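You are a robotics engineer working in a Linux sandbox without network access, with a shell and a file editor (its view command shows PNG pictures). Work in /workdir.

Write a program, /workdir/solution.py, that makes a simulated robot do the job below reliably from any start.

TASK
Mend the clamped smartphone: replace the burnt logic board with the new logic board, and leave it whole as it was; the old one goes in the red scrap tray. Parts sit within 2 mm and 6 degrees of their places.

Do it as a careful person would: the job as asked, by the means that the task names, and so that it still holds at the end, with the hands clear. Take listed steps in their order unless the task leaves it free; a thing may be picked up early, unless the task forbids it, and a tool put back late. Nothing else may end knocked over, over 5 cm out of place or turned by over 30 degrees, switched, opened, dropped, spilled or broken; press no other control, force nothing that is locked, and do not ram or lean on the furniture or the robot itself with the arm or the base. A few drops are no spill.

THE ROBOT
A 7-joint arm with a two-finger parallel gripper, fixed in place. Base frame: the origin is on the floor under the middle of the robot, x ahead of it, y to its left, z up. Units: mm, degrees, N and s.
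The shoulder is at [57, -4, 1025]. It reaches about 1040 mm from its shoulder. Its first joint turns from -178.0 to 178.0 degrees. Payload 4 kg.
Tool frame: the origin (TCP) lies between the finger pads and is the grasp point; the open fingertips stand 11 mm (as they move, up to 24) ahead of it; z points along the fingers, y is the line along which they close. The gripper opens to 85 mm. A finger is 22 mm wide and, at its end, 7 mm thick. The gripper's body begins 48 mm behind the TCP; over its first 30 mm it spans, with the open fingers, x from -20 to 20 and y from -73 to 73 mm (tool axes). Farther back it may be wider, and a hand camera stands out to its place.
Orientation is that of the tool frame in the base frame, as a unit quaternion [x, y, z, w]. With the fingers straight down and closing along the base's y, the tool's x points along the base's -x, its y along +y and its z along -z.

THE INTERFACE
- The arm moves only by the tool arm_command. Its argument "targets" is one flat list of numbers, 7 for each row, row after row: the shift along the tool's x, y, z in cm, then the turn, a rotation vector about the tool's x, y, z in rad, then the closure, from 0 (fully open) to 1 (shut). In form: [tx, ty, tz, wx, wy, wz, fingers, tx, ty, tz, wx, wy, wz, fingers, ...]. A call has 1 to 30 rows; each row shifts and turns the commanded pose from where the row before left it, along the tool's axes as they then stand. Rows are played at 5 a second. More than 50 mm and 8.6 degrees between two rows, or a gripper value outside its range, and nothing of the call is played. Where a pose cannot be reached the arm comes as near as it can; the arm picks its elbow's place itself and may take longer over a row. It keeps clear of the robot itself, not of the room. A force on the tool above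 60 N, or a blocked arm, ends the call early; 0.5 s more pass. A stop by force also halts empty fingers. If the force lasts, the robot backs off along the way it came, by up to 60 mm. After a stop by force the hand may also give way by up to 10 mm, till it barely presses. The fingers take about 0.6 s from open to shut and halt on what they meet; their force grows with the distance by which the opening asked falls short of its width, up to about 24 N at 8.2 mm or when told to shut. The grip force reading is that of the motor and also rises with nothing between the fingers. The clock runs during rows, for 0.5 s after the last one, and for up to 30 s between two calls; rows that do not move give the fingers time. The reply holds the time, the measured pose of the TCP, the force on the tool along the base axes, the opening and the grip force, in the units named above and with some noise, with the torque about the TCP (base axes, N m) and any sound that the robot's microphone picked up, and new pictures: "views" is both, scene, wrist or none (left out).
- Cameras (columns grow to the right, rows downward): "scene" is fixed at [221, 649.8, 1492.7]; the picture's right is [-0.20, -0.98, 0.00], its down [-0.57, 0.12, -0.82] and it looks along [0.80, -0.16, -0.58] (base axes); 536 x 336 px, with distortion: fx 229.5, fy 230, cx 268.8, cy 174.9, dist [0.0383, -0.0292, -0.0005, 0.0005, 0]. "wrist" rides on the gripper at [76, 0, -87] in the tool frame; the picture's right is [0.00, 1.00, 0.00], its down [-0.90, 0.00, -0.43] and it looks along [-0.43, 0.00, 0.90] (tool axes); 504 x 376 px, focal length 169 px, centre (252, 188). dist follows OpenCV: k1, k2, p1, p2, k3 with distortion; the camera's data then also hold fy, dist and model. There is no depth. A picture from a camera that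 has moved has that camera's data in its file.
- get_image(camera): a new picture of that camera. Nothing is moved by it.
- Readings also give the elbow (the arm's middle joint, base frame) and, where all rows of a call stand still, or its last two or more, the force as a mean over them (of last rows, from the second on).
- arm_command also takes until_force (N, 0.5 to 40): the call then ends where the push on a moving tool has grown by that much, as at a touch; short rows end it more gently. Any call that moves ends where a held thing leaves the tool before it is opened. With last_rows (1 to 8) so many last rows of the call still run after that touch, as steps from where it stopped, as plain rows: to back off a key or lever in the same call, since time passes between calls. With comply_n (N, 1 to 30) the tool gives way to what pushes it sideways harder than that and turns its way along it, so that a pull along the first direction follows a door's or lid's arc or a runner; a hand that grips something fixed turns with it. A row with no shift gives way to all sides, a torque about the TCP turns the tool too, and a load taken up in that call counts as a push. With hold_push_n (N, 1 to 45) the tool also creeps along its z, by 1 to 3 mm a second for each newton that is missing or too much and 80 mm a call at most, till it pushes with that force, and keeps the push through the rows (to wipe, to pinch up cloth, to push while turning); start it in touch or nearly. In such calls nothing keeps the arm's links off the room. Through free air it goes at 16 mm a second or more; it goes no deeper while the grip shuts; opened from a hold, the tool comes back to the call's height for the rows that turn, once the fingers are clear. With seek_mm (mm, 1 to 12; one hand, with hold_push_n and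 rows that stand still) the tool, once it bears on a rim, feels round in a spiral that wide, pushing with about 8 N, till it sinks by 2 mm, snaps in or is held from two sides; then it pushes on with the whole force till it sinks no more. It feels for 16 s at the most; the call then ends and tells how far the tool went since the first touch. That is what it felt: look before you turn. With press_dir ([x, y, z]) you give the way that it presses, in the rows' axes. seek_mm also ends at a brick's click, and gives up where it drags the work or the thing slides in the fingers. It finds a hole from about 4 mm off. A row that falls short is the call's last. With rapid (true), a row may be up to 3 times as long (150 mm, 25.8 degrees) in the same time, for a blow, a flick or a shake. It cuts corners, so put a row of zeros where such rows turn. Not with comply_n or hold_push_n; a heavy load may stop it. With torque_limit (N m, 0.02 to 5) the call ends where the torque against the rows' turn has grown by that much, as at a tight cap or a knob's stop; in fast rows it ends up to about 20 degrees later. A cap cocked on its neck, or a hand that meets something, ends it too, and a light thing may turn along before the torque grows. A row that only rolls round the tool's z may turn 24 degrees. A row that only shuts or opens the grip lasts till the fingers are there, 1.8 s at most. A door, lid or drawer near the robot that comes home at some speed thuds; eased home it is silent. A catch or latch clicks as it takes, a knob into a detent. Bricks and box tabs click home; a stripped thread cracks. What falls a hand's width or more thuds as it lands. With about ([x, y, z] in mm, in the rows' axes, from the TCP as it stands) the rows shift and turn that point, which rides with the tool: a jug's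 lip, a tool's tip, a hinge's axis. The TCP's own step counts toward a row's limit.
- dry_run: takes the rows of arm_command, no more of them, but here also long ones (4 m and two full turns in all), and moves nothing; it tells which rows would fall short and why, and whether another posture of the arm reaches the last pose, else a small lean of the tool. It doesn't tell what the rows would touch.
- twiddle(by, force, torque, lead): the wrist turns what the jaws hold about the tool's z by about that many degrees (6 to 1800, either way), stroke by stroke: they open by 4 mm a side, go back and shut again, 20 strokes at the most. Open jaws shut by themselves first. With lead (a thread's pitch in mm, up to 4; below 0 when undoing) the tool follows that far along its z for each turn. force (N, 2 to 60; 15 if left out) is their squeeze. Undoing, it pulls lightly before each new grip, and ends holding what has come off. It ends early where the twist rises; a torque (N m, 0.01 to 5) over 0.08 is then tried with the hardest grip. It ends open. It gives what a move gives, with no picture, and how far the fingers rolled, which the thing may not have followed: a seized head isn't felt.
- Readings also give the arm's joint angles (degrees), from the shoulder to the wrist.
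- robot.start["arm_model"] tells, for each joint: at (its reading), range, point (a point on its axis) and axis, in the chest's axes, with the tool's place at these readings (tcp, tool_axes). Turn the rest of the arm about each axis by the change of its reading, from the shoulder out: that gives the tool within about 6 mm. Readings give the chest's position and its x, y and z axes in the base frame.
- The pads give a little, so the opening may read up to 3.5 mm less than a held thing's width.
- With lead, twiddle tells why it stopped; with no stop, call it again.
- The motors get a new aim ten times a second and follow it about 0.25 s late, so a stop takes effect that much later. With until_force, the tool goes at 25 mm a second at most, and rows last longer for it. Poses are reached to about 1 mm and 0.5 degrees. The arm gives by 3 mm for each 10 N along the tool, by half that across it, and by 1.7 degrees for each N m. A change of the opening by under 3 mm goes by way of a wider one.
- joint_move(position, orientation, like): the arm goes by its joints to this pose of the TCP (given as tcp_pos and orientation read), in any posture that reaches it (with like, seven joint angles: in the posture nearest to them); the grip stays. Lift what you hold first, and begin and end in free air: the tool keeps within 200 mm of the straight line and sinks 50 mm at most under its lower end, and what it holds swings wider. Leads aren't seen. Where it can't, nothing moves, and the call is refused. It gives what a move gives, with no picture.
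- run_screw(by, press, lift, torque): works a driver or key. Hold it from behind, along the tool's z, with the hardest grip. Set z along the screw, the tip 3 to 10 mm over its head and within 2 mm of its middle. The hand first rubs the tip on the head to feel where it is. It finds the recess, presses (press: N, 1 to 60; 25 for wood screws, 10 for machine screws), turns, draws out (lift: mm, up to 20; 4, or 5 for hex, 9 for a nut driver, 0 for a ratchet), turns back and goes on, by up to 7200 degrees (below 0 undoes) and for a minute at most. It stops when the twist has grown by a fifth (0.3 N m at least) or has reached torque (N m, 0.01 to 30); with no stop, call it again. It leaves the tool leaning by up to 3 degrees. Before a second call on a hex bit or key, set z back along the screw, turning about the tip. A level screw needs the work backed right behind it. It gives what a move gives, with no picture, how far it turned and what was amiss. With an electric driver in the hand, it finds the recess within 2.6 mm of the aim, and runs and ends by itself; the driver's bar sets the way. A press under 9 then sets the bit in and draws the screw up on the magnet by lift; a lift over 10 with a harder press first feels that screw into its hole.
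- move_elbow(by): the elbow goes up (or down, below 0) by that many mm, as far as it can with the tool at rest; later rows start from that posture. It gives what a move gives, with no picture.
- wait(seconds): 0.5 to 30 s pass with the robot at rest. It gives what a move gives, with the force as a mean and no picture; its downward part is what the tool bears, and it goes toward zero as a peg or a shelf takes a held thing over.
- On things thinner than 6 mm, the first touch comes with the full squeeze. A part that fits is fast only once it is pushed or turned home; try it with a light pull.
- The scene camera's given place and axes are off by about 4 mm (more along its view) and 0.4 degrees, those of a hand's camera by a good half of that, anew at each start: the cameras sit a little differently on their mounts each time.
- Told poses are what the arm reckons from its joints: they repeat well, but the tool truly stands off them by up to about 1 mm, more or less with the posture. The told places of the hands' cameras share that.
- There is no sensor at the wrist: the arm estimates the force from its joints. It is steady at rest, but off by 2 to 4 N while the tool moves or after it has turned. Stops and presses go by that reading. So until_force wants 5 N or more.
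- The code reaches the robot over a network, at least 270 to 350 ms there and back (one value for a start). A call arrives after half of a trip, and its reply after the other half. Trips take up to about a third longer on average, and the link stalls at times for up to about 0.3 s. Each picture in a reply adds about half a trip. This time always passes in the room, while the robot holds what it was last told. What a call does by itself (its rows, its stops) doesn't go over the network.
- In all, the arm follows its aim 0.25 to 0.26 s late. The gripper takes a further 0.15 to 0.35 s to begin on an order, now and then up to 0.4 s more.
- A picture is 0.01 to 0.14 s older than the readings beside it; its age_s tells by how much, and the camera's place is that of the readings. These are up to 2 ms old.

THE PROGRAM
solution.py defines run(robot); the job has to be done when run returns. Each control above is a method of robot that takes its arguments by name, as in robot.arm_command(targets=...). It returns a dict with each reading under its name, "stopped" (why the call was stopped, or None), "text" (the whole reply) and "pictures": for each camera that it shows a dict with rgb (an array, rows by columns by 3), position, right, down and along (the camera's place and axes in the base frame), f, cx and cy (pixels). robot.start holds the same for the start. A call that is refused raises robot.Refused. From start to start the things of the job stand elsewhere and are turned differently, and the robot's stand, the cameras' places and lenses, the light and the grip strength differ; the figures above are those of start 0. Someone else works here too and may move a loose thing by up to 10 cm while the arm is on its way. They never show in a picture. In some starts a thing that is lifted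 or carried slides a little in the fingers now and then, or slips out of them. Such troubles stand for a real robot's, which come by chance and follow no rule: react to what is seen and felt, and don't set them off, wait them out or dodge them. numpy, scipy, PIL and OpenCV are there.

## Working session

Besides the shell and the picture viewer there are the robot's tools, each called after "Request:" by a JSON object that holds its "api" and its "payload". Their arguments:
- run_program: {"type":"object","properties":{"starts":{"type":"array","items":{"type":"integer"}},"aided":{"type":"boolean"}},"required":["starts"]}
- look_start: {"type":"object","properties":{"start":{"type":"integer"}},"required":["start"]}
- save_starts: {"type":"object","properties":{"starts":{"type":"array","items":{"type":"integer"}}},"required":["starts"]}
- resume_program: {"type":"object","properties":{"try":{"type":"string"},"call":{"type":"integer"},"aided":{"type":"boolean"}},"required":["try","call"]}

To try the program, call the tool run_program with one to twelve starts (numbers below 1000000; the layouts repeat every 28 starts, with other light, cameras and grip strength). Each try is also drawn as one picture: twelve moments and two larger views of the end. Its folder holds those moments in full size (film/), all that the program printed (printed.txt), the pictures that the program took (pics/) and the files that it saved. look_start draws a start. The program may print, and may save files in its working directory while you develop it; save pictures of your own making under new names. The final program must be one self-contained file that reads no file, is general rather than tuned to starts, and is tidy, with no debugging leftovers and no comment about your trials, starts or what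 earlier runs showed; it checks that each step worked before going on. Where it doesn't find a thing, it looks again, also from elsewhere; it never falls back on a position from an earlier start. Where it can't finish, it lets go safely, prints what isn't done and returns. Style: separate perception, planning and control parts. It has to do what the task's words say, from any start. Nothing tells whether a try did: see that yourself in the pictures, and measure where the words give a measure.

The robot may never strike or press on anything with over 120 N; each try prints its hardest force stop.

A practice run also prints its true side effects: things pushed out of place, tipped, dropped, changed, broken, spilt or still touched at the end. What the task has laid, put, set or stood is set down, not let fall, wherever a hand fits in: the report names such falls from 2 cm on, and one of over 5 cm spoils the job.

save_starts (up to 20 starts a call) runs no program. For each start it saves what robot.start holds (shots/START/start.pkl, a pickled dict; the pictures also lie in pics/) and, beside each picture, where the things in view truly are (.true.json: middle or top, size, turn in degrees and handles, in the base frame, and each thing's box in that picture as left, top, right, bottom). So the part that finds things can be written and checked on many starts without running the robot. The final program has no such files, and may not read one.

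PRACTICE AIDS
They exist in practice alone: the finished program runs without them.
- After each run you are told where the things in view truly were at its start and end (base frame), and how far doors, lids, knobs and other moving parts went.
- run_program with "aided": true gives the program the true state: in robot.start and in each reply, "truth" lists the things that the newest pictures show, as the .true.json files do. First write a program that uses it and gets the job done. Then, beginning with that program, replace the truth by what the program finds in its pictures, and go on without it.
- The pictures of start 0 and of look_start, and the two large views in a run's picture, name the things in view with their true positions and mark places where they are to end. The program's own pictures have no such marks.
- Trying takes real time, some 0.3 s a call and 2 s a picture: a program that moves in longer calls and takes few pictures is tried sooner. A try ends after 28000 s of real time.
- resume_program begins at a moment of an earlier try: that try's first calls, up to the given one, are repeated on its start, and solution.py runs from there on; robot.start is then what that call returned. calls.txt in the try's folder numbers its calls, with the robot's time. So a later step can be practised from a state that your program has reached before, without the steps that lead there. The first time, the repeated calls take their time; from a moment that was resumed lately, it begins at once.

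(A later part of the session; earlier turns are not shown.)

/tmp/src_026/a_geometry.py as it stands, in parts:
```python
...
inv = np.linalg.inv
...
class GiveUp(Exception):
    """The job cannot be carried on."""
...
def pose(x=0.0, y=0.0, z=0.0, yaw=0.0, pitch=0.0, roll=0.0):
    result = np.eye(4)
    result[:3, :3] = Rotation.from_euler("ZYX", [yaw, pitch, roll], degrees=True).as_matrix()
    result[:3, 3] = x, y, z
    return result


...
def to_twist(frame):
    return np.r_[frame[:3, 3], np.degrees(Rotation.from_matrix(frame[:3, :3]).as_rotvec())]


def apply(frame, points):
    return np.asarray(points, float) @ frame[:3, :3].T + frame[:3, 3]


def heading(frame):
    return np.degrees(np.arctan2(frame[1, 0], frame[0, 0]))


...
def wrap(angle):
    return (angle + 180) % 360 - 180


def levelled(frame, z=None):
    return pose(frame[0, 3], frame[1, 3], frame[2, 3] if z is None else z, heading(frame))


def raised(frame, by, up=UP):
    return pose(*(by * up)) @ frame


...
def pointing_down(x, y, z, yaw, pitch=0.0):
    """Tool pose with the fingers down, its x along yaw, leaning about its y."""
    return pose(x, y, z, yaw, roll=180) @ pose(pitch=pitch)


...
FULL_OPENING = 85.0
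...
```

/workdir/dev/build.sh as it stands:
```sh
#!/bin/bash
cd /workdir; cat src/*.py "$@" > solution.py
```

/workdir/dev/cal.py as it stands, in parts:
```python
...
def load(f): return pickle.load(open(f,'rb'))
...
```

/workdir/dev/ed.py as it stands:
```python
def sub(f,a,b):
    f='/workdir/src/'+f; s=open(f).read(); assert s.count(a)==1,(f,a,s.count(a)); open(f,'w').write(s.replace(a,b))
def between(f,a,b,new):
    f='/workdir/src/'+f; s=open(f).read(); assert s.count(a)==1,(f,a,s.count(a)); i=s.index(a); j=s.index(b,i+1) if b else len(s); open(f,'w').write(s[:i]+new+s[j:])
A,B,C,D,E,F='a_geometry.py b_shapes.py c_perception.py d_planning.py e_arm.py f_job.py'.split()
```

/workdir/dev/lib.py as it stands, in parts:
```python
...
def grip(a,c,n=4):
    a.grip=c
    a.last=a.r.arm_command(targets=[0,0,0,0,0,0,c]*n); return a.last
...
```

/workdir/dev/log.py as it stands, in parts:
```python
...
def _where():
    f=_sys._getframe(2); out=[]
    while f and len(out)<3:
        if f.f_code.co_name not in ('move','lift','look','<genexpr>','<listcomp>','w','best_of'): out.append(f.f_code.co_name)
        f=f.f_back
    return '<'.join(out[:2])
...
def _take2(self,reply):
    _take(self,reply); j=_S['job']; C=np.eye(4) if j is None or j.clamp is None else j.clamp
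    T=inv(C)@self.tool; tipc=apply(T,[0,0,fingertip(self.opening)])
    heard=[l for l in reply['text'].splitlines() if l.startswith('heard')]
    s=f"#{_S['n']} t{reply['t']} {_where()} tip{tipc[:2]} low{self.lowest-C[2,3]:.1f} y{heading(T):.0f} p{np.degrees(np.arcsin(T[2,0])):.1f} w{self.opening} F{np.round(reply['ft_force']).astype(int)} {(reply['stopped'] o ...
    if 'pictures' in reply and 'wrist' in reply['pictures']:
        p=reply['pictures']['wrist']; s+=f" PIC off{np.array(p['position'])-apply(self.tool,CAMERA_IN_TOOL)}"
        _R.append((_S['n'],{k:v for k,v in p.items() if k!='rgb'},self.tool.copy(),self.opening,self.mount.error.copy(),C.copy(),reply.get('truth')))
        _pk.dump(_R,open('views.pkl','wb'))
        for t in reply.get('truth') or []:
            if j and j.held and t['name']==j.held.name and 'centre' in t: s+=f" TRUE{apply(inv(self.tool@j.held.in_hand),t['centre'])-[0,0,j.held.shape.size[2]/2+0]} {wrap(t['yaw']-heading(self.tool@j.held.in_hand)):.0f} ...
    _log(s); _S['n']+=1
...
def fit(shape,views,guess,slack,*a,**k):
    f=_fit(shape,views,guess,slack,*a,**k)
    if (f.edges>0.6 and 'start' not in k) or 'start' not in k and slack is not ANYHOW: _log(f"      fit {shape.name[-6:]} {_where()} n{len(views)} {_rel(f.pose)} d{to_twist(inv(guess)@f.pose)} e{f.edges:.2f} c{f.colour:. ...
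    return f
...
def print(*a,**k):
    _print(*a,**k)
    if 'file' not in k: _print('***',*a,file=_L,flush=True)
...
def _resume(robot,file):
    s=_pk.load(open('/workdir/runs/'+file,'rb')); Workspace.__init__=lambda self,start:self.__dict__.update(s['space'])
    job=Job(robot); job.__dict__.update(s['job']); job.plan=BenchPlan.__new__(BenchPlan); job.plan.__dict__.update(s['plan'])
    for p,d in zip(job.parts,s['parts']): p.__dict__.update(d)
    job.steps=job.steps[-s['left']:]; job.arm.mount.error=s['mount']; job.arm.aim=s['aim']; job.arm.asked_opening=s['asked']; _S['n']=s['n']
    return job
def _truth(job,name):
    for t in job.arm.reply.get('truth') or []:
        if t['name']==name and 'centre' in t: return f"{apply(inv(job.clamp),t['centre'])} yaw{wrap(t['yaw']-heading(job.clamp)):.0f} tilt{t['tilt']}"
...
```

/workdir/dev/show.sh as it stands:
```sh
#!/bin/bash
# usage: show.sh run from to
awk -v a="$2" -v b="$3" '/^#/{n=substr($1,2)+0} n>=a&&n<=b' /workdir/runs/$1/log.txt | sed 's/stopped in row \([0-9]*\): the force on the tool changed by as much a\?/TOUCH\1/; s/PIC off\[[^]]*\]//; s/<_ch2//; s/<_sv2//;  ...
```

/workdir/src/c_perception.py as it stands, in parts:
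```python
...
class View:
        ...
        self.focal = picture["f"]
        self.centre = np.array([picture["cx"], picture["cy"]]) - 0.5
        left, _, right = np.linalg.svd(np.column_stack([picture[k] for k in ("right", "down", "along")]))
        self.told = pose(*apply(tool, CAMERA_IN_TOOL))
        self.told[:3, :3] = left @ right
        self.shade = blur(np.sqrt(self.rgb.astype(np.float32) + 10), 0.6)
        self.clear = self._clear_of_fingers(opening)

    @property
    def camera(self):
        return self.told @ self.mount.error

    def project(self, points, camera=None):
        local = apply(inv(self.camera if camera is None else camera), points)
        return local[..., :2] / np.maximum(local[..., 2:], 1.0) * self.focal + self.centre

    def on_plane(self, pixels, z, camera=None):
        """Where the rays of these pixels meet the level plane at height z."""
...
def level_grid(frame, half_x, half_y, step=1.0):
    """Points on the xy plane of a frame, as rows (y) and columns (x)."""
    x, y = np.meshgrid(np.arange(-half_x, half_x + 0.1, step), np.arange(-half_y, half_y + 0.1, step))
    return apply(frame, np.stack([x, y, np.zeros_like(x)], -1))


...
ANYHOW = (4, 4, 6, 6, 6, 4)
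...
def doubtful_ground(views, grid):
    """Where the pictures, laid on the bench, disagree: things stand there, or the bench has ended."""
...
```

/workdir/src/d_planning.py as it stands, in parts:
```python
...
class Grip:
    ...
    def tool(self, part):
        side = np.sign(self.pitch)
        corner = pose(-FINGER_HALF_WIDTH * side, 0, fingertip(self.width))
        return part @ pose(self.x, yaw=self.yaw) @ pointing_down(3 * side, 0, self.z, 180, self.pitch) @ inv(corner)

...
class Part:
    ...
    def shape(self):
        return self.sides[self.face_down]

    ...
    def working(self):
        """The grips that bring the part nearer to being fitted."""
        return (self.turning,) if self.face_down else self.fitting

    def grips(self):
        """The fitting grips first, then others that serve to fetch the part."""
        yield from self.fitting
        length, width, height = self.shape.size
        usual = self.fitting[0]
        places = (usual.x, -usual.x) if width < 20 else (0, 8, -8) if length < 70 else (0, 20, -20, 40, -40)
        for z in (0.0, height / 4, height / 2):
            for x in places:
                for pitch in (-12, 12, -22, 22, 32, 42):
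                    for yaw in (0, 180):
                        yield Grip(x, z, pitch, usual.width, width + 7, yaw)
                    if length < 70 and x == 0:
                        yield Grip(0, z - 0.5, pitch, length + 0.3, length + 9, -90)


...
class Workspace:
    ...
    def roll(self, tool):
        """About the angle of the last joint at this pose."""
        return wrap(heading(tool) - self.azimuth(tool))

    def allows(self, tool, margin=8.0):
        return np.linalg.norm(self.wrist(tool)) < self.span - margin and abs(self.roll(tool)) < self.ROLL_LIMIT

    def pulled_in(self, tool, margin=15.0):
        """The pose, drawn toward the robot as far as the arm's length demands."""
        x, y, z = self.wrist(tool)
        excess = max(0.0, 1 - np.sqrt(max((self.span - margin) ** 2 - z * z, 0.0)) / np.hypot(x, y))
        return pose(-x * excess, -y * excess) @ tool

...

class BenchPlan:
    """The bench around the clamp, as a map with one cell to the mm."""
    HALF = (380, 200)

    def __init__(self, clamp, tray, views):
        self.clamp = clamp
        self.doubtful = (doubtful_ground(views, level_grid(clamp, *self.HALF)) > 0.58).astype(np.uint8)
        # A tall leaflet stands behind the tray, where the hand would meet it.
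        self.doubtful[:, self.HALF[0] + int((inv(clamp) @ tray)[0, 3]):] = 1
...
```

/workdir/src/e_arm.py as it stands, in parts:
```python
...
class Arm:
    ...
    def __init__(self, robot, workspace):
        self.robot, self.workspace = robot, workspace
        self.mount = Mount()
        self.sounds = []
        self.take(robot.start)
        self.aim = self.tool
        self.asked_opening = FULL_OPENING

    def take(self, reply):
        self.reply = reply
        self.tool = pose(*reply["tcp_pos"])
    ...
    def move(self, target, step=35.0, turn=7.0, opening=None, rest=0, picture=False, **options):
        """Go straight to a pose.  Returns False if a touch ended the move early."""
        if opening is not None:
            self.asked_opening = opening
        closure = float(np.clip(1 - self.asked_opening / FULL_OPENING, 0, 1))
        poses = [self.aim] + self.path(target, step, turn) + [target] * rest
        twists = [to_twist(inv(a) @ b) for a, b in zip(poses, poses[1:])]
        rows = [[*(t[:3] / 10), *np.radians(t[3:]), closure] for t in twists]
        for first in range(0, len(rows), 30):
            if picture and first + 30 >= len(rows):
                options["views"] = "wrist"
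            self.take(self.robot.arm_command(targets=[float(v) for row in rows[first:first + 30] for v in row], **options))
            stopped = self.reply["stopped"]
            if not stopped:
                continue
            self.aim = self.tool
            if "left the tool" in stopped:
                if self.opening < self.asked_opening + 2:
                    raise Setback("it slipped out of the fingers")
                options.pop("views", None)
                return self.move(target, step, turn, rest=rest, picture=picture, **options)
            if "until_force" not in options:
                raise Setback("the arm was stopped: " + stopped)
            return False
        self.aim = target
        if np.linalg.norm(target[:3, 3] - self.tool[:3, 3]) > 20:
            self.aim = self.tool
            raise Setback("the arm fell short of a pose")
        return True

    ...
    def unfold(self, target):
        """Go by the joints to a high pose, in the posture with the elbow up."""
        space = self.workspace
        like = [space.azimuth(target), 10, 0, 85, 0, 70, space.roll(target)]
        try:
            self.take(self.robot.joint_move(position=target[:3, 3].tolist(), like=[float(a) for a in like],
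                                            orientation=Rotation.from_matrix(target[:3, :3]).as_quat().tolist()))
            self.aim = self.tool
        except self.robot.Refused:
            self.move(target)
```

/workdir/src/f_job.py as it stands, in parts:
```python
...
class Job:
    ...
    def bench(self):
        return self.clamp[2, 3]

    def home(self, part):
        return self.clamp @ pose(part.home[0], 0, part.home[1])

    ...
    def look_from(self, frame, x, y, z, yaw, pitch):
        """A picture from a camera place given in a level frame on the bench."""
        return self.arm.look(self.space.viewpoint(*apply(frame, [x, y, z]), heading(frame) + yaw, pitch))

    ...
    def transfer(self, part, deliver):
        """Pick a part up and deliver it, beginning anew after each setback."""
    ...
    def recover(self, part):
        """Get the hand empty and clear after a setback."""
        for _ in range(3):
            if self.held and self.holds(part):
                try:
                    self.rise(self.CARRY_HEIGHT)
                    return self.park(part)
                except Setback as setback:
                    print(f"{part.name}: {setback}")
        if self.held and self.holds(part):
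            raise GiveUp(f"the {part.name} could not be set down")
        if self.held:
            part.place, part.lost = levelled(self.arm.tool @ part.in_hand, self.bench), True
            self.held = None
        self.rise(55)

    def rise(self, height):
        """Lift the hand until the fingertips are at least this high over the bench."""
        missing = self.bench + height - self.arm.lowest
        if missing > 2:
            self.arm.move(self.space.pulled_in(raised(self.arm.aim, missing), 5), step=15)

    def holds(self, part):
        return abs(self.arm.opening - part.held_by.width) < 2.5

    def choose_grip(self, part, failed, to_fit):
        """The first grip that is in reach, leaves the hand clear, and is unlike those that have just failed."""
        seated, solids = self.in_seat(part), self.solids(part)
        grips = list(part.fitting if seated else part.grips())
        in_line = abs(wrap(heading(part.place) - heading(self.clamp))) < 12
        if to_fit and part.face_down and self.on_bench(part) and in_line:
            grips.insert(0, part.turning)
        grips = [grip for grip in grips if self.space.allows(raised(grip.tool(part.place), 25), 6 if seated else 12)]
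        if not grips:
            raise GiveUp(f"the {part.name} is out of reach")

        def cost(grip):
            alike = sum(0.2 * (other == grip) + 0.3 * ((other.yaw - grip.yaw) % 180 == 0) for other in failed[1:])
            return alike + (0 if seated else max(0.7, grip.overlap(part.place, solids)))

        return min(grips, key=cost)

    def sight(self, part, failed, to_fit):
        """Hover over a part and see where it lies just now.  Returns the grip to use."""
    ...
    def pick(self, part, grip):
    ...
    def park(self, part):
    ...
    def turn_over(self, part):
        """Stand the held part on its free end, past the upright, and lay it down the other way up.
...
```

```bash
cd /workdir && dev/show.sh 027_start7 122 131; ls runs/027_start7; tail -5 runs/027_start7/calls.txt | cut -c1-600; python3 -c "
import pickle,numpy as np
s=pickle.load(open('shots/0/start.pkl','rb')); print(s['arm_model']['range'],s['arm_model']['axis'],np.round(s['arm_model']['point']))"
```

```text
#122 t259.4 look_from<look_for tip[-142.6 -204.8] low74.6 y110 p25.0 w85.2 F[1 1 -2] 
 fit nector sightings<look_for n1 [-183.7 -94 0.8 -4.8 -6.4 178.7] d[-0.3 0.6 0.8 -4.1 3.1 -1 ] e0.93 c-0.28 s1.00
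 fit nector sightings<look_for n1 [-183.7 -94.1 1.1 3.9 -3.3 -1.3] d[0.3 -0.7 1.1 4 -3.2 0.7] e0.93 c0.91 s1.00
 fit nector sightings<look_for n1 [-175.1 -94.2 1.3 -1.1 -5.2 179.3] d[2.1 0.8 1.2 -3.3 0.7 -0.5] e0.61 c0.36 s1.00
 fit nector sightings<look_for n1 [-183.2 -96 5.3 -11.1 -2.6 176.8] d[0.2 -3.3 -6.7 -1.7 7.2 -2.7] e0.91 c-0.28 s1.00
 fit nector sightings<look_for n1 [-183.2 -95.7 4.7 2.1 -6.5 -2.6] d[-0.1 3.6 -7.3 2 -6.5 -4.9] e0.91 c0.91 s1.00
 fit nector sightings<look_for n1 [-174.8 -96.6 6.7 -10.3 -2.2 176.7] d[3.8 -2.8 -5.3 -1.4 6.6 -2.8] e0.61 c0.36 s1.00
 fit nector sightings<look_for n1 [-176 -103.9 22.9 0.7 -6.8 -179.7] d[0 -0.5 -1.1 4.3 0.4 0.3] e0.69 c-0.04 s1.00
 fit nector sightings<look_for n1 [-176 -103.7 22.5 -4.5 0.5 0.5] d[0 0.7 -1.5 -4.5 0.6 -1.8] e0.69 c0.51 s1.00
 fit nector sightings<look_for n1 [-184.1 -103.7 22.6 -2.5 -10.4 -179.3] d[-2.9 -0.6 -1.4 6.6 -1.6 0.5] e0.62 c-0.16 s1.00
 fit nector sightings<look_for n1 [-183.7 -94 0.8 -4.8 -6.4 178.7] d[-0.3 0.6 0.8 -4.1 3.1 -1 ] e0.93 c0.74 s1.00
 fit nector sightings<look_for n1 [-183.7 -94.1 1.1 3.9 -3.3 -1.3] d[0.3 -0.7 1.1 4 -3.2 0.7] e0.93 c0.06 s1.00
 fit nector sightings<look_for n1 [-175.1 -94.2 1.3 -1.1 -5.2 179.3] d[2.1 0.8 1.2 -3.3 0.7 -0.5] e0.61 c0.27 s1.00
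 fit nector sightings<look_for n1 [-183.2 -96 5.3 -11.1 -2.6 176.8] d[0.2 -3.3 -6.7 -1.7 7.2 -2.7] e0.91 c0.73 s1.00
 fit nector sightings<look_for n1 [-183.2 -95.7 4.7 2.1 -6.5 -2.6] d[-0.1 3.6 -7.3 2 -6.5 -4.9] e0.91 c0.06 s1.00
 fit nector sightings<look_for n1 [-174.8 -96.6 6.7 -10.3 -2.2 176.7] d[3.8 -2.8 -5.3 -1.4 6.6 -2.8] e0.61 c0.27 s1.00
 fit nector sightings<look_for n1 [-176 -103.9 22.9 0.7 -6.8 -179.7] d[0 -0.5 -1.1 4.3 0.4 0.3] e0.69 c0.89 s1.00
 fit nector sightings<look_for n1 [-176 -103.7 22.5 -4.5 0.5 0.5] d[0 0.7 -1.5 -4.5 0.6 -1.8] e0.69 c0.57 s1.00
 fit nector sightings<look_for n1 [-184.1 -103.7 22.6 -2.5 -10.4 -179.3] d[-2.9 -0.6 -1.4 6.6 -1.6 0.5] e0.62 c0.48 s1.00
#123 t268.6 look_from<look_for tip[-214.2 -106.6] low81.2 y-160 p0.2 w85.2 F[0 0 -1] 
 fit nector settled<look_for n2 [-183.8 -93.2 -0.6 7.3 -0.6 -0.1] d[-0.2 0.7 -1.7 3.4 2.8 1 ] e0.92 c0.90 s1.00
 fit nector settled<look_for n2 [-183.9 -93.8 0 0 0 0 ] d[-0.1 -0.5 0 0 0 0.1] e0.94 c0.90 s1.00
 fit nector settled<look_for n2 [-183.8 -93.3 -0.5 6.8 -0.7 -0.2] d[-1.2 2.2 -5.2 4.6 5.9 2 ] e0.92 c0.90 s1.00
 fit nector settled<look_for n2 [-183.8 -93.8 0 0 0 0 ] d[0 -0.5 0 0 0 0.2] e0.94 c0.90 s1.00
 fit nector settled<look_for n2 [-183.8 -93.2 -0.6 -1.1 -11.7 179.5] d[0.2 -0.6 -1.5 -3.4 -2.4 0.8] e0.92 c0.74 s1.00
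 fit nector settled<look_for n2 [-183.9 -93.8 0 0 0 -180 ] d[0.1 0.5 0 0 0 0.2] e0.93 c0.75 s1.00
 fit nector settled<look_for n2 [-183.8 -93.3 -0.4 -1.4 -10.5 179.5] d[1.5 -2.5 -5.7 -5 -6.4 2.2] e0.92 c0.74 s1.00
 fit nector settled<look_for n2 [-183.9 -93.8 0 0 0 -180 ] d[0.1 0.5 0 0 0 0.3] e0.92 c0.75 s1.00
 found ribbon connector [-183.9 -93.8 0 0 0 0 ] truth [-183 -93 1.8] yaw0 tilt0
#124 t270.7 swing<sight tip[-214.2 -106.4] low68.6 y-160 p0.2 w18.8 F[0 0 -1] 
#125 t275.9 swing<sight tip[-191.5 -124.1] low60.3 y70 p-0.1 w18.8 F[3 2 -2] 
#126 t279.8 swing<sight tip[-192.2 -124.5] low50.7 y70 p64.8 w18.8 F[1 0 -2] 
#127 t281.2 sight<_flip tip[-191.1 -124.5] low25.7 y70 p64.8 w18.8 F[0 -1 -2] 
 fit nector sight<_flip n1 [-183.9 -93.3 0 0 0 -0.1] d[0 0.5 0 0 0 -0.1] e0.97 c0.95 s0.49
#128 t283.6 home_in<reach_for tip[-238 -144.3] low10.7 y70 p64.8 w18.8 F[1 -1 -1] 
*** stopped: the arm fell short of a pose
*** not done: fit the new logic board; fit the ribbon connector; fit the board guard; fit the back shell
#129 t285.6 withdraw<run tip[-238.2 -144.9] low120.4 y70 p64.6 w18.8 F[0 0 -3] 
#130 t288.0 set_opening<withdraw tip[-242.5 -155.8] low126.1 y70 p64.7 w85.2 F[0 0 -2] 
calls.txt
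film
film.png
log.txt
pics
printed.txt
solution.py
state_17.pkl
state_35.pkl
state_52.pkl
state_74.pkl
state_95.pkl
views.pkl
126 279.8 s arm_command
127 281.2 s arm_command
128 283.6 s arm_command
129 285.6 s arm_command
130 288.0 s arm_command
[[-175.0, 175.0], [-126.0, 126.0], [-175.0, 175.0], [2.0, 145.0], [-175.0, 175.0], [-117.0, 117.0], [-175.0, 175.0]] [[0.0, 0.0, 1.0], [0.5599, 0.8285, 0.0], [-0.3106, 0.2099, -0.9271], [-0.4165, 0.8467, 0.3312], [-0.883, -0.4634, 0.0744], [-0.4648, 0.8854, -0.0006], [-0.0004, 0.0005, 1.0]] [[  60.    0. -128.]
 [  57.   -4.    0.]
 [ 119.  -54.  195.]
 [ 181.  -93.  392.]
 [ 363.    9.  379.]
 [ 456.   59.  371.]
 [ 456.   59.  204.]]
```

View /workdir/runs/027_start7/film.png

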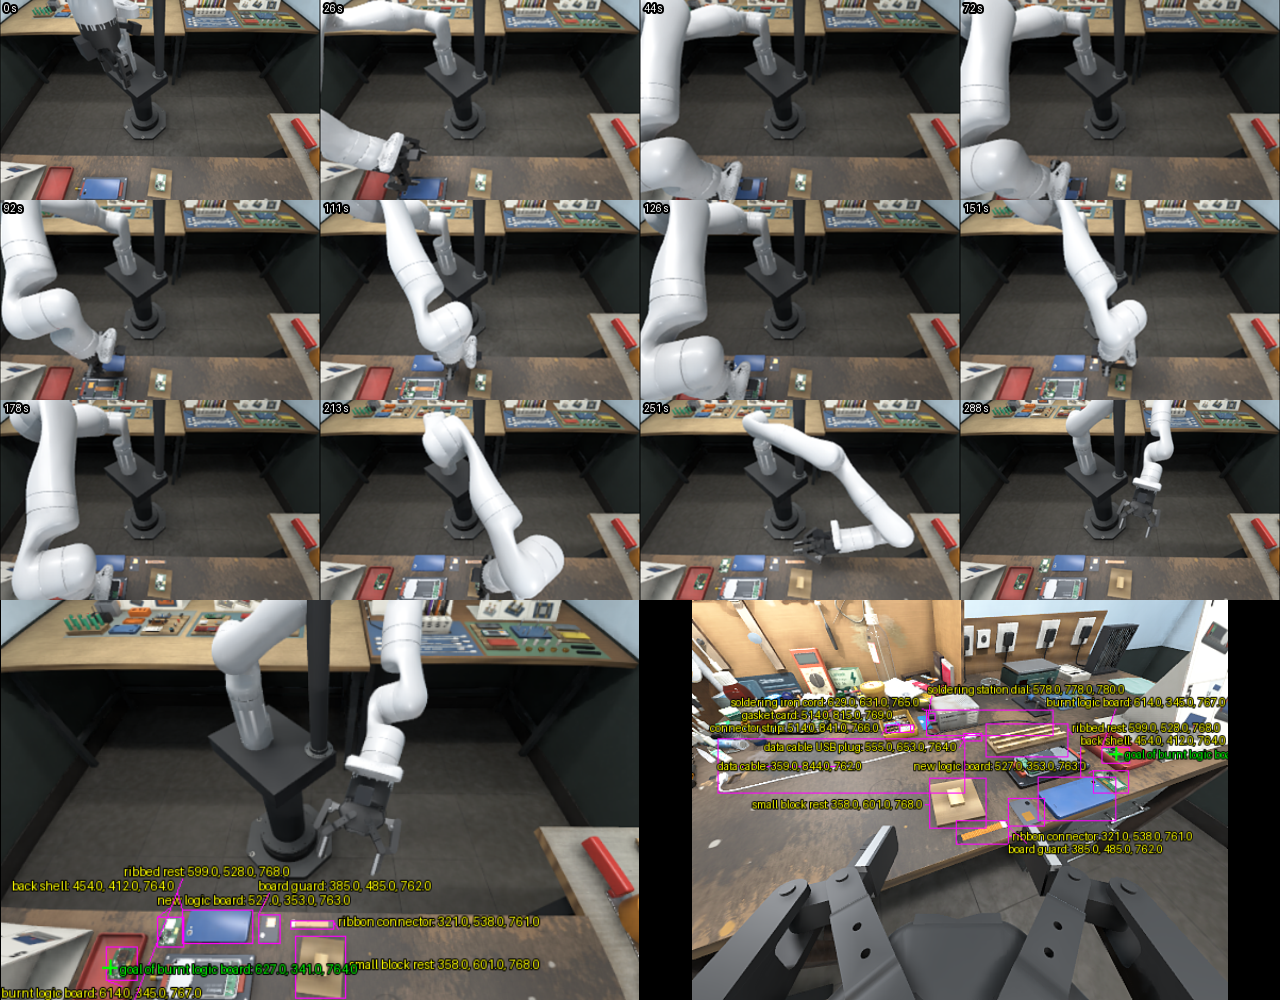

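```bash
cd /workdir && dev/show.sh 027_start7 113 121 | grep -v sightings; sed -n 118,127p runs/027_start7/calls.txt
```

```text
#113 t236.1 set_opening<let_go tip[95.8 -77.4] low1.2 y-180 p-14.8 w56.0 F[0 0 -1] 
#114 t237.5 let_go<park tip[95.7 -77 ] low9.4 y-180 p-14.8 w56.0 F[0 1 -2] 
#115 t238.9 let_go<park tip[96.1 -77.4] low22.6 y-180 p-14.8 w56.0 F[0 0 -2] 
 fit board let_go<park n1 [93 -77.7 0 0 0 -0.3] d[-0.2 -0.2 0 0 0 -0.2] e0.86 c0.96 s1.00
#116 t240.4 rise<sight tip[96.3 -77.5] low45.6 y-180 p-14.8 w56.0 F[-1 1 -3] 
#117 t241.8 swing<sight tip[96.2 -77.9] low44.5 y-180 p0.3 w18.8 F[-2 1 -2] 
#118 t247.8 swing<sight tip[-177.2 -131.5] low55.3 y0 p-0.3 w18.8 F[1 1 -2] 
#119 t251.4 swing<sight tip[-177.8 -131.3] low45.6 y-0 p64.7 w18.8 F[0 0 -4] 
#120 t252.8 sight<_flip tip[-177.2 -132.4] low20.2 y0 p64.7 w18.8 F[0 -1 -3] 
 fit nector sight<_flip n1 [-183.7 -93.9 0 0 0 -0.2] d[-0.7 -0.5 0 0 0 -0.1] e0.94 c0.00 s0.23
#121 t254.6 rise<look_for tip[-177.5 -131.7] low70.6 y0 p64.7 w18.8 F[0 0 -3] 
118 247.8 s arm_command
119 251.4 s arm_command
120 252.8 s arm_command
121 254.6 s arm_command
122 259.4 s arm_command
123 268.6 s arm_command
124 270.7 s arm_command
125 275.9 s arm_command
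126 279.8 s arm_command
127 281.2 s arm_command
```

```bash
cd /workdir && cat > /tmp/e.py <<'E'
exec(open('/workdir/dev/ed.py').read())
between(D,"class BenchPlan:",None,'''def touches(layer, length, width, yaw):
    """Where on a map a rectangle of this size and turn would cover a marked cell."""
    half = int(np.hypot(length, width) / 2) + 1
    kernel = np.zeros((2 * half + 1, 2 * half + 1), np.float32)
    cv2.fillConvexPoly(kernel, np.round(cv2.boxPoints(((half, half), (length, width), yaw))).astype(np.int32), 1)
    return cv2.filter2D(layer.astype(np.float32), -1, kernel) > 0.5


class BenchPlan:
    """The bench around the clamp, as a map with one cell to the mm."""
    HALF = (380, 200)

    def __init__(self, clamp, tray, views):
        self.clamp = clamp
        doubt = doubtful_ground(views, level_grid(clamp, *self.HALF))
        self.doubtful = np.pad(doubt[1:-1, 1:-1] > 0.58, 1, constant_values=True).astype(np.uint8)
        # A tall leaflet stands behind the tray, where the hand would meet it.
        self.doubtful[:, self.HALF[0] + int((inv(clamp) @ tray)[0, 3]):] = 1

    def paint(self, layer, frame, size):
        corners = np.array([[-1, -1, 0], [1, -1, 0], [1, 1, 0], [-1, 1, 0]]) * size / 2
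        cells = apply(inv(self.clamp) @ levelled(frame), corners)[:, :2] + self.HALF
        cv2.fillConvexPoly(layer, np.round(cells).astype(np.int32), 1)

    def rule_out(self, frame, size):
        self.paint(self.doubtful, frame, size)

    def spots(self, part, things, yaw):
        """Bare spots with room for the part and the fingers, the nearest to its seat and the roomiest first."""
        taken = np.zeros_like(self.doubtful)
        for frame, size in things:
            self.paint(taken, frame, size)
        length, width = part.shape.size[:2]
        cost = np.full(taken.shape, np.inf)
        x, y = np.meshgrid(*(np.arange(-half, half + 1) for half in self.HALF))
        for margin in (0, 3, 6, 9):
            blocked = touches(self.doubtful, length + 2 * margin, width + 2 * margin, yaw)
            blocked |= touches(taken, length + 2 * margin + 24, part.fitting[0].opening + 2 * margin + 18, yaw)
            cost = np.where(blocked, cost, np.hypot(x - part.home[0], y) - 20 * margin)
        usable = np.isfinite(cost) & (x % 3 == 0) & (y % 3 == 0)
        for place in np.c_[x[usable], y[usable]][np.argsort(cost[usable])]:
            yield self.clamp @ pose(*place, yaw=yaw)

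    def free_spot(self, part, things, workspace):
        """The best spot that the hand can reach as it holds the part now, and as it will hold it next."""
        def in_reach(grip, spot):
            return workspace.allows(raised(grip.tool(spot), 45), 15)

        for next_grips, yaw in [((part.turning,), yaw) for yaw in (0, 20, 40) if part.face_down] + [(part.fitting, 0)]:
            for spot in self.spots(part, things, yaw):
                if in_reach(part.held_by, spot) and any(in_reach(grip, spot) for grip in next_grips):
                    return spot
        raise GiveUp(f"there is no free spot on the bench for the {part.name}")


''')
between(D,"    @property\n    def working(self):","    def grips(self):","")
sub(F,"""        in_line = abs(wrap(heading(part.place) - heading(self.clamp))) < 12
""","""        in_line = -10 < wrap(heading(part.place) - heading(self.clamp)) < 45
""")
sub(E,"""        if np.linalg.norm(target[:3, 3] - self.tool[:3, 3]) > 20:
            self.aim = self.tool
""","""        error = to_twist(inv(target) @ self.tool)
        if np.linalg.norm(error[:3]) > 20 or np.linalg.norm(error[3:]) > 6:
            self.aim, self.cramped = self.tool, True
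""")
sub(E,"""        self.asked_opening = FULL_OPENING

""","""        self.asked_opening = FULL_OPENING
        self.cramped = False

""")
sub(E,"""        space = self.workspace
        like =""","""        space, self.cramped = self.workspace, False
        like =""")
sub(F,'''        """Get the hand empty and clear after a setback."""
        for _ in range(3):
            if self.held and self.holds(part):
                try:
                    self.rise(self.CARRY_HEIGHT)
''','''        """Get the hand empty and clear after a setback."""
        for _ in range(3):
            if self.held and self.holds(part):
                try:
                    self.rise(self.CARRY_HEIGHT)
                    self.loosen_up()
''')
sub(F,'''        self.rise(55)

''','''        self.rise(55)
        self.loosen_up()

    def loosen_up(self):
        """If a joint has come to its limit, bring the arm back to its usual posture, high over the bench."""
        if self.arm.cramped:
            self.rise(160)
            x, y, _ = self.arm.tool[:3, 3]
            self.arm.unfold(self.space.pulled_in(pointing_down(x, y, self.bench + 220, heading(self.clamp) + 180), 40))

''')
E
python3 /tmp/e.py; python3 - <<'E'
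s=open('/workdir/dev/log.py').read()
s=s.replace("""    if 'pictures' in reply and""","""    if abs(np.degrees(np.arcsin(T[2,0])))>28 or abs(wrap(heading(T)-180))>60 and j and j.clamp is not None: s+=f" J{np.round(reply['joint angles']).astype(int)} r{self.workspace.roll(self.tool):.0f}"
    if 'short' in reply['text']: s+=' SHORT '+[l for l in reply['text'].splitlines() if 'short' in l][0][:200]
    if 'pictures' in reply and""")
s=s.replace("if (f.edges>0.6 and 'start' not in k) or 'start' not in k and slack is not ANYHOW:","if 'start' not in k and 'sightings' not in _where() and (f.edges>0.6 or slack is not ANYHOW):")
open('/workdir/dev/log.py','w').write(s)
E
sed -i 's/cut -c1-170/cut -c1-${W:-170}/' dev/show.sh
cat > dev/flip.py <<'E'
def _flip(job,part):
    # re-park at a turning spot, then turn
    sides=part.sides; part.sides=(sides[0],sides[0]); part.face_down=True
    g=job.sight(part,[],True)
    if g!=part.turning:
        job.pick(part,g); job.park(part); g=job.sight(part,[],True)
    print(part.name,g)
    job.pick(part,g); job.turn_over(part); job.rise(60)
    part.sides=sides; part.face_down=False
    job.arm.asked_opening=85
    for pl in ((-75,0,115,180,0),(0,-90,200,90,25)):
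        job.look_from(pose(*part.place[:2,3],job.bench,heading(job.clamp)),*pl); print(part.name,_truth(job,part.name))
def run(robot):
    self=_resume(robot,'027_start7/state_95.pkl')
    _flip(self,self.ribbon); _flip(self,self.guard)
    self.transfer(self.new,self.park); _flip(self,self.new)
E
dev/build.sh dev/log.py dev/flip.py
```

```text
(no output)
```

Request:
{"api": "resume_program", "payload": {"try": "027_start7", "call": 95, "aided": true}}

```text
start 7: the program crashed; ended at 478 s after 134 calls; force stops 0; side effects: pb rest is still touched; picture: runs/028_start7/film.png
truly, at the start (base frame, mm): new logic board middle [358.0, 601.0, 779.0], turned -51.0 degrees; back shell middle [516.0, 474.0, 784.0], turned -45.0 degrees; red scrap tray top [627.0, 342.0, 764.0], turned -45.0 degrees; small block rest middle [358.0, 601.0, 768.0], turned -51.0 degrees
truly, at the end (base frame, mm): new logic board middle [484.0, 615.0, 763.0], turned -5.0 degrees; ribbon connector middle [534.0, 313.0, 761.0], turned -46.0 degrees; board guard middle [383.0, 490.0, 762.0], turned -48.0 degrees; back shell middle [454.0, 413.0, 764.0], turned -45.0 degrees; burnt logic board middle [614.0, 341.0, 767.0], turned -45.0 degrees; red scrap tray top [627.0, 337.0, 764.0], turned -44.0 degrees; data cable USB plug middle [555.0, 653.0, 764.0], turned -45.0 degrees; small block rest middle [358.0, 602.0, 768.0], turned -51.0 degrees; sim tray middle [543.0, 749.0, 761.0], turned -124.0 degrees; ribbed rest middle [599.0, 528.0, 768.0], turned -45.0 degrees; soldering iron cord middle [629.0, 631.0, 765.0]; soldering station dial middle [578.0, 778.0, 780.0], turned to 0.0 degrees (shut 0.0, open 140.0); soldering station middle [617.0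, 742.0, 783.0], turned -45.0 degrees; gasket card middle [514.0, 815.0, 769.0], turned -132.0 degrees; stencil pouch middle [572.0, 799.0, 761.0], turned -134.0 degrees; connector strip middle [502.0, 828.0, 766.0], turned -42.0 degrees
truly, parts that move: top pedestal drawer slides from 0 (shut) to 455 (open) mm: 0 at the start, 0 to 0 on the way, 0 at the end; soldering station dial turns from 0 (shut) to 140 (open) degrees: 0 at the start, 0 to 0 on the way, 0 at the end
ribbon connector Grip(x=-31.0, z=0, pitch=65, width=11.9, opening=19, yaw=180)
ribbon connector [ 126.7 -100.4    1.8] yaw-1 tilt180
ribbon connector [ 126.7 -100.4    1.8] yaw-1 tilt180
board guard Grip(x=-8.0, z=0, pitch=65, width=50.8, opening=58, yaw=180)
board guard [-105.3  -82.8    2.8] yaw-3 tilt180
board guard [-105.3  -82.8    2.8] yaw-3 tilt180
new logic board Grip(x=-8.0, z=0, pitch=65, width=50.8, opening=58, yaw=180)
Traceback (most recent call last):
  File "solution.py", line 1548, in run
    self.transfer(self.new,self.park); _flip(self,self.new)
                                       ~~~~~^^^^^^^^^^^^^^^
  File "solution.py", line 1540, in _flip
    job.pick(part,g); job.turn_over(part); job.rise(60)
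    ~~~~~~~~^^^^^^^^
  File "solution.py", line 1266, in pick
    self.reach_for(part, grip)
    ~~~~~~~~~~~~~~^^^^^^^^^^^^
  File "solution.py", line 1253, in reach_for
    raise Setback("the fingers did not come down on the ground beside it")
<run_path>.Setback: the fingers did not come down on the ground beside it
```

```bash
cd /workdir && ls && wc -l src/*.py && cat src/a_geometry.py src/b_shapes.py
```

```text
dev
pics
runs
shots
solution.py
src
start0
  112 src/a_geometry.py
  112 src/b_shapes.py
  392 src/c_perception.py
  201 src/d_planning.py
  149 src/e_arm.py
  491 src/f_job.py
 1457 total
"""Replace the logic board of a clamped smartphone.

The phone is opened layer by layer (shell, guard, ribbon), the burnt board goes
into the scrap tray, and the new board and the three layers go back in.  Every
place comes from the wrist camera and from touch.

Units are mm, degrees and N.  A pose is a 4 x 4 matrix in the base frame.  The
frame of a part lies in the middle of its underside, with x toward the camera
end of the phone and z up.
"""
from dataclasses import dataclass, replace

import cv2
import numpy as np
from scipy.optimize import least_squares
from scipy.spatial.transform import Rotation

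inv = np.linalg.inv
UP = np.array([0.0, 0.0, 1.0])


class GiveUp(Exception):
    """The job cannot be carried on."""


# =============================================================================
# Geometry
# =============================================================================

def pose(x=0.0, y=0.0, z=0.0, yaw=0.0, pitch=0.0, roll=0.0):
    result = np.eye(4)
    result[:3, :3] = Rotation.from_euler("ZYX", [yaw, pitch, roll], degrees=True).as_matrix()
    result[:3, 3] = x, y, z
    return result


def from_twist(twist):
    """The pose for three shifts and a rotation vector in degrees."""
    result = np.eye(4)
    result[:3, :3] = Rotation.from_rotvec(np.radians(twist[3:6])).as_matrix()
    result[:3, 3] = twist[:3]
    return result


def to_twist(frame):
    return np.r_[frame[:3, 3], np.degrees(Rotation.from_matrix(frame[:3, :3]).as_rotvec())]


def apply(frame, points):
    return np.asarray(points, float) @ frame[:3, :3].T + frame[:3, 3]


def heading(frame):
    return np.degrees(np.arctan2(frame[1, 0], frame[0, 0]))


def tilt(frame):
    return np.degrees(np.arccos(np.clip(abs(frame[2, 2]), 0, 1)))


def wrap(angle):
    return (angle + 180) % 360 - 180


def levelled(frame, z=None):
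    return pose(frame[0, 3], frame[1, 3], frame[2, 3] if z is None else z, heading(frame))


def raised(frame, by, up=UP):
    return pose(*(by * up)) @ frame


def at_height(frame, z):
    return raised(frame, z - frame[2, 3])


def apart(a, b):
    """Horizontal distance between two poses."""
    return np.linalg.norm(a[:2, 3] - b[:2, 3])


def pointing_down(x, y, z, yaw, pitch=0.0):
    """Tool pose with the fingers down, its x along yaw, leaning about its y."""
    return pose(x, y, z, yaw, roll=180) @ pose(pitch=pitch)


FINGER_HALF_WIDTH = 11.0
FULL_OPENING = 85.0
CAMERA_IN_TOOL = (76.0, 0.0, -87.0)


def fingertip(opening):
    """How far the fingertips stand ahead of the TCP at this opening."""
    return float(np.interp(opening, [0, 10, 24, 36, 48, 58, 70, 78, 85.3],
                           [24.9, 25.2, 24.8, 23.9, 22.3, 20.3, 17.3, 14.7, 11.8]))


def hand_points(opening):
    """Points on the fingers, the gripper's body and the camera, in the tool frame."""
    tip = fingertip(opening)
    rings = [(FINGER_HALF_WIDTH, out, tip - back) for out in (0, 3.5, 7) for back in (0, 6, 14, 30)]
    rings += [(14, 20, tip - 45), (20, 31, -48)]
    points = [(x * half, side * (opening / 2 + out), z)
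              for half, out, z in rings for x in (-1, -0.5, 0, 0.5, 1) for side in (-1, 1)]
    return np.array(points + [(CAMERA_IN_TOOL[0] + 20, y, CAMERA_IN_TOOL[2] + 12) for y in (-45, 0, 45)])


def lowest_point(tool, opening):
    """Height of the lowest corner of the fingertips."""
    return apply(tool, [[x, 0, fingertip(opening)] for x in (-FINGER_HALF_WIDTH, FINGER_HALF_WIDTH)])[:, 2].min()


# =============================================================================
# What the things look like
# =============================================================================

def edge(xy, normals, z, weight):
    """Points along an edge, as rows of x, y, z, the level normal and a weight."""
    count = len(xy)
    return np.c_[xy, np.full(count, z), np.broadcast_to(normals, (count, 2)), np.full(count, weight)]


def box(x0, x1, y0, y1, z, corner=1.0, sides="WESN", weight=1.0):
    """The straight sides of a rectangle: W and E end it in x, S and N in y."""
    def along(a, b):
        return np.linspace(a + corner, b - corner, max(3, int((b - a - 2 * corner) / 2) + 1))
    lines = {"W": ([(x0, y) for y in along(y0, y1)], (-1, 0)), "E": ([(x1, y) for y in along(y0, y1)], (1, 0)),
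             "S": ([(x, y0) for x in along(x0, x1)], (0, -1)), "N": ([(x, y1) for x in along(x0, x1)], (0, 1))}
    return [edge(*lines[side], z, weight) for side in sides]


def disc(x, y, radius, z, weight=1.0):
    angles = np.linspace(0, 2 * np.pi, 12, endpoint=False)
    normals = np.c_[np.cos(angles), np.sin(angles)]
    return [edge([x, y] + radius * normals, normals, z, weight)]


def ramp(values, low, high):
    return np.clip((values - low) / (high - low), 0, 1)


def tint(rgb, colour):
    """How well each pixel fits a colour, from 0 to 1, whatever its brightness."""
    red, green, blue = np.moveaxis(np.log(rgb.astype(np.float32) + 8), -1, 0)
    if colour == "blue":
        return ramp(blue - red, 0.2, 0.35) * ramp(blue - green, 0.03, 0.12)
    if colour == "red":
        return ramp(red - green, 0.35, 0.5) * ramp(blue - green, -0.45, -0.3)
    if colour == "green":
        return ramp(green - red, 0.03, 0.18) * ramp(green - blue, 0.0, 0.1)
    if colour == "orange":
        return ramp(red - blue, 0.45, 0.8) * ramp(green - blue, 0.2, 0.4) * ramp(red - green, 0.08, 0.2)
    if colour == "wood":
        return ramp(green - blue, 0.15, 0.35) * ramp(green - red, -0.45, -0.35)
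    return ramp(blue - red, -0.12, 0.02) * ramp(red - blue, -0.5, -0.35)


PALETTE = {"blue": (110, 140, 200), "red": (190, 75, 70), "wood": (200, 170, 120), "green": (65, 112, 82),
           "orange": (215, 135, 50), "slate": (98, 101, 114), "gold": (220, 178, 95), "metal": (200, 200, 198),
           "grey": (85, 83, 86), "black": (45, 46, 48), "char": (66, 54, 48)}


class Shape:
    """A thing as the camera knows it: its edges, and patches of its colours, the main colour first."""

    def __init__(self, name, size, face, paint, edges):
        self.name, self.size, self.face, self.paint = name, size, face, paint
        self.radius = np.hypot(size[0], size[1]) / 2
        table = np.concatenate(edges)
        self.points, self.weights = table[:, :3], table[:, 5]
        self.normals = np.c_[table[:, 3:5], np.zeros(len(table))]
        spots = [[(x, y, face) for x0, x1, y0, y1 in patches
                  for x in np.arange(x0, x1 + 0.1, 2) for y in np.arange(y0, y1 + 0.1, 2)] for patches in paint.values()]
        self.colour, self.coloured = next(iter(paint)), np.array(spots[0])
        self.spots = np.concatenate(spots)
        self.spot_colours = np.concatenate([[PALETTE[colour]] * len(s) for colour, s in zip(paint, spots)])
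        self.spot_weights = np.concatenate([np.full(len(s), len(s) ** -0.7) for s in spots])


SHELL = Shape("back shell", (122, 58, 8.3), 8.3, {"blue": [(-56, 44, -24, 24)]},
              box(-60.8, 60.8, -28.8, 28.8, 8.3, corner=8) + disc(51.3, 13.7, 3.8, 8.5, weight=2) + disc(51.3, 3.9, 1.7, 8.3))

GUARD = Shape("board guard", (36, 51, 4), 4,
              {"slate": [(-15, 5, 2, 22), (-16, -13, -22, 0), (10, 16, -22, 6)],
               "gold": [(-8, 4, -16, -4)], "black": [(11, 13, 12.5, 14.5)]},
              box(-18.2, 18.3, -25.5, 25.5, 3.8, corner=3, weight=0.4)
              + box(-10.1, 6.6, -18.6, -2.1, 4, weight=2) + disc(12.2, 13.4, 4, 3.8, weight=1.5))

RIBBON_EDGES = (box(-33, 33, -5.1, 5.1, 2.6, sides="SN", weight=0.5) + box(-33, 33, -5, 5, 2.8, sides="WE", weight=2)
                + box(-41.1, -33, -6.1, 6.1, 3, sides="WSN") + box(33, 41.1, -6.1, 6.1, 3.2, sides="ESN"))
RIBBON, RIBBON_BACK = (
    Shape("ribbon connector", (82, 12, 3), 2.6,
          {"orange": [(-31, 31, -3, 3)], "grey": [(-38, -36, -3, 3)], plug: [(36, 38, -3, 3)]}, RIBBON_EDGES)
    for plug in ("metal", "black"))

BOARD_EDGES = (box(-18.3, 14, -25.4, 25.4, 2.4, sides="WSN") + box(-18, 18.2, -20.4, 20.4, 2.4, sides="E")
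               + box(-15.4, -4.1, 13, 22, 4, weight=2))
BOARD = Shape("logic board", (36, 51, 5), 3,
              {"green": [(-16, -10, -23, -8), (13, 16, -17, -7), (13, 16, 3, 6), (-16, -10, 8, 10)],
               "metal": [(-5, 8, -19, -5), (-13, -6, 15, 20)], "gold": [(-15, -13, -3, 3)],
               "black": [(-4, 0, 3, 8), (10, 14, 11, 16)]},
              BOARD_EDGES + box(-7.1, 10, -21, -3, 4) + box(-17, -10.6, -5.1, 5.1, 2.7))
BURNT_BOARD = Shape("burnt logic board", (36, 51, 5), 3,
                    {"green": [(-16, -10, -23, -21), (13, 16, -17, -7), (13, 16, 3, 6), (-16, -10, 8, 10)],
                     "metal": [(-13, -6, 15, 20)], "gold": [(-15, -13, -1, 3)], "char": [(-5, 8, -19, -5)],
                     "black": [(-4, 0, 3, 8), (10, 14, 11, 16)]},
                    BOARD_EDGES + box(-17, -10.6, -5.1, 5.1, 2.7, sides="N"))

TRAY = Shape("scrap tray", (90, 110, 18), 18, {"red": [(-40, 40, -50, 50)]}, box(-45, 45, -55, 55, 18, corner=8))

BLOCK = Shape("board block", (80, 90, 16), 7.3, {"wood": [(-38, -30, -42, 42), (30, 38, -42, 42)]},
              box(-40, 40, -45, 45, 7.3, corner=3))

# The clamp's frame lies on the bench under the middle of the phone.
CLAMP_SIZE = (190, 78, 28)
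TRAY_FLOOR = 4.0

# What the fingers must keep out of, as blocks: x and y of the middle, length, width and height.
CLAMP_SOLIDS = [(0, 0, 164, 77, 9), (0, 0, 122, 57, 19.5), (0, 0, 140, 38, 19.5), (95, 0, 50, 10, 19)]
TRAY_SOLIDS = [(0, 0, 90, 110, TRAY_FLOOR)] + [block for s in (-1, 1) for block in
                                               ((s * 43, 0, 5, 110, 18), (0, s * 53, 90, 5, 18))]
BLOCK_SOLIDS = [(0, 0, 80, 90, 7.3), (0, 0, 20, 30, 16)]
```

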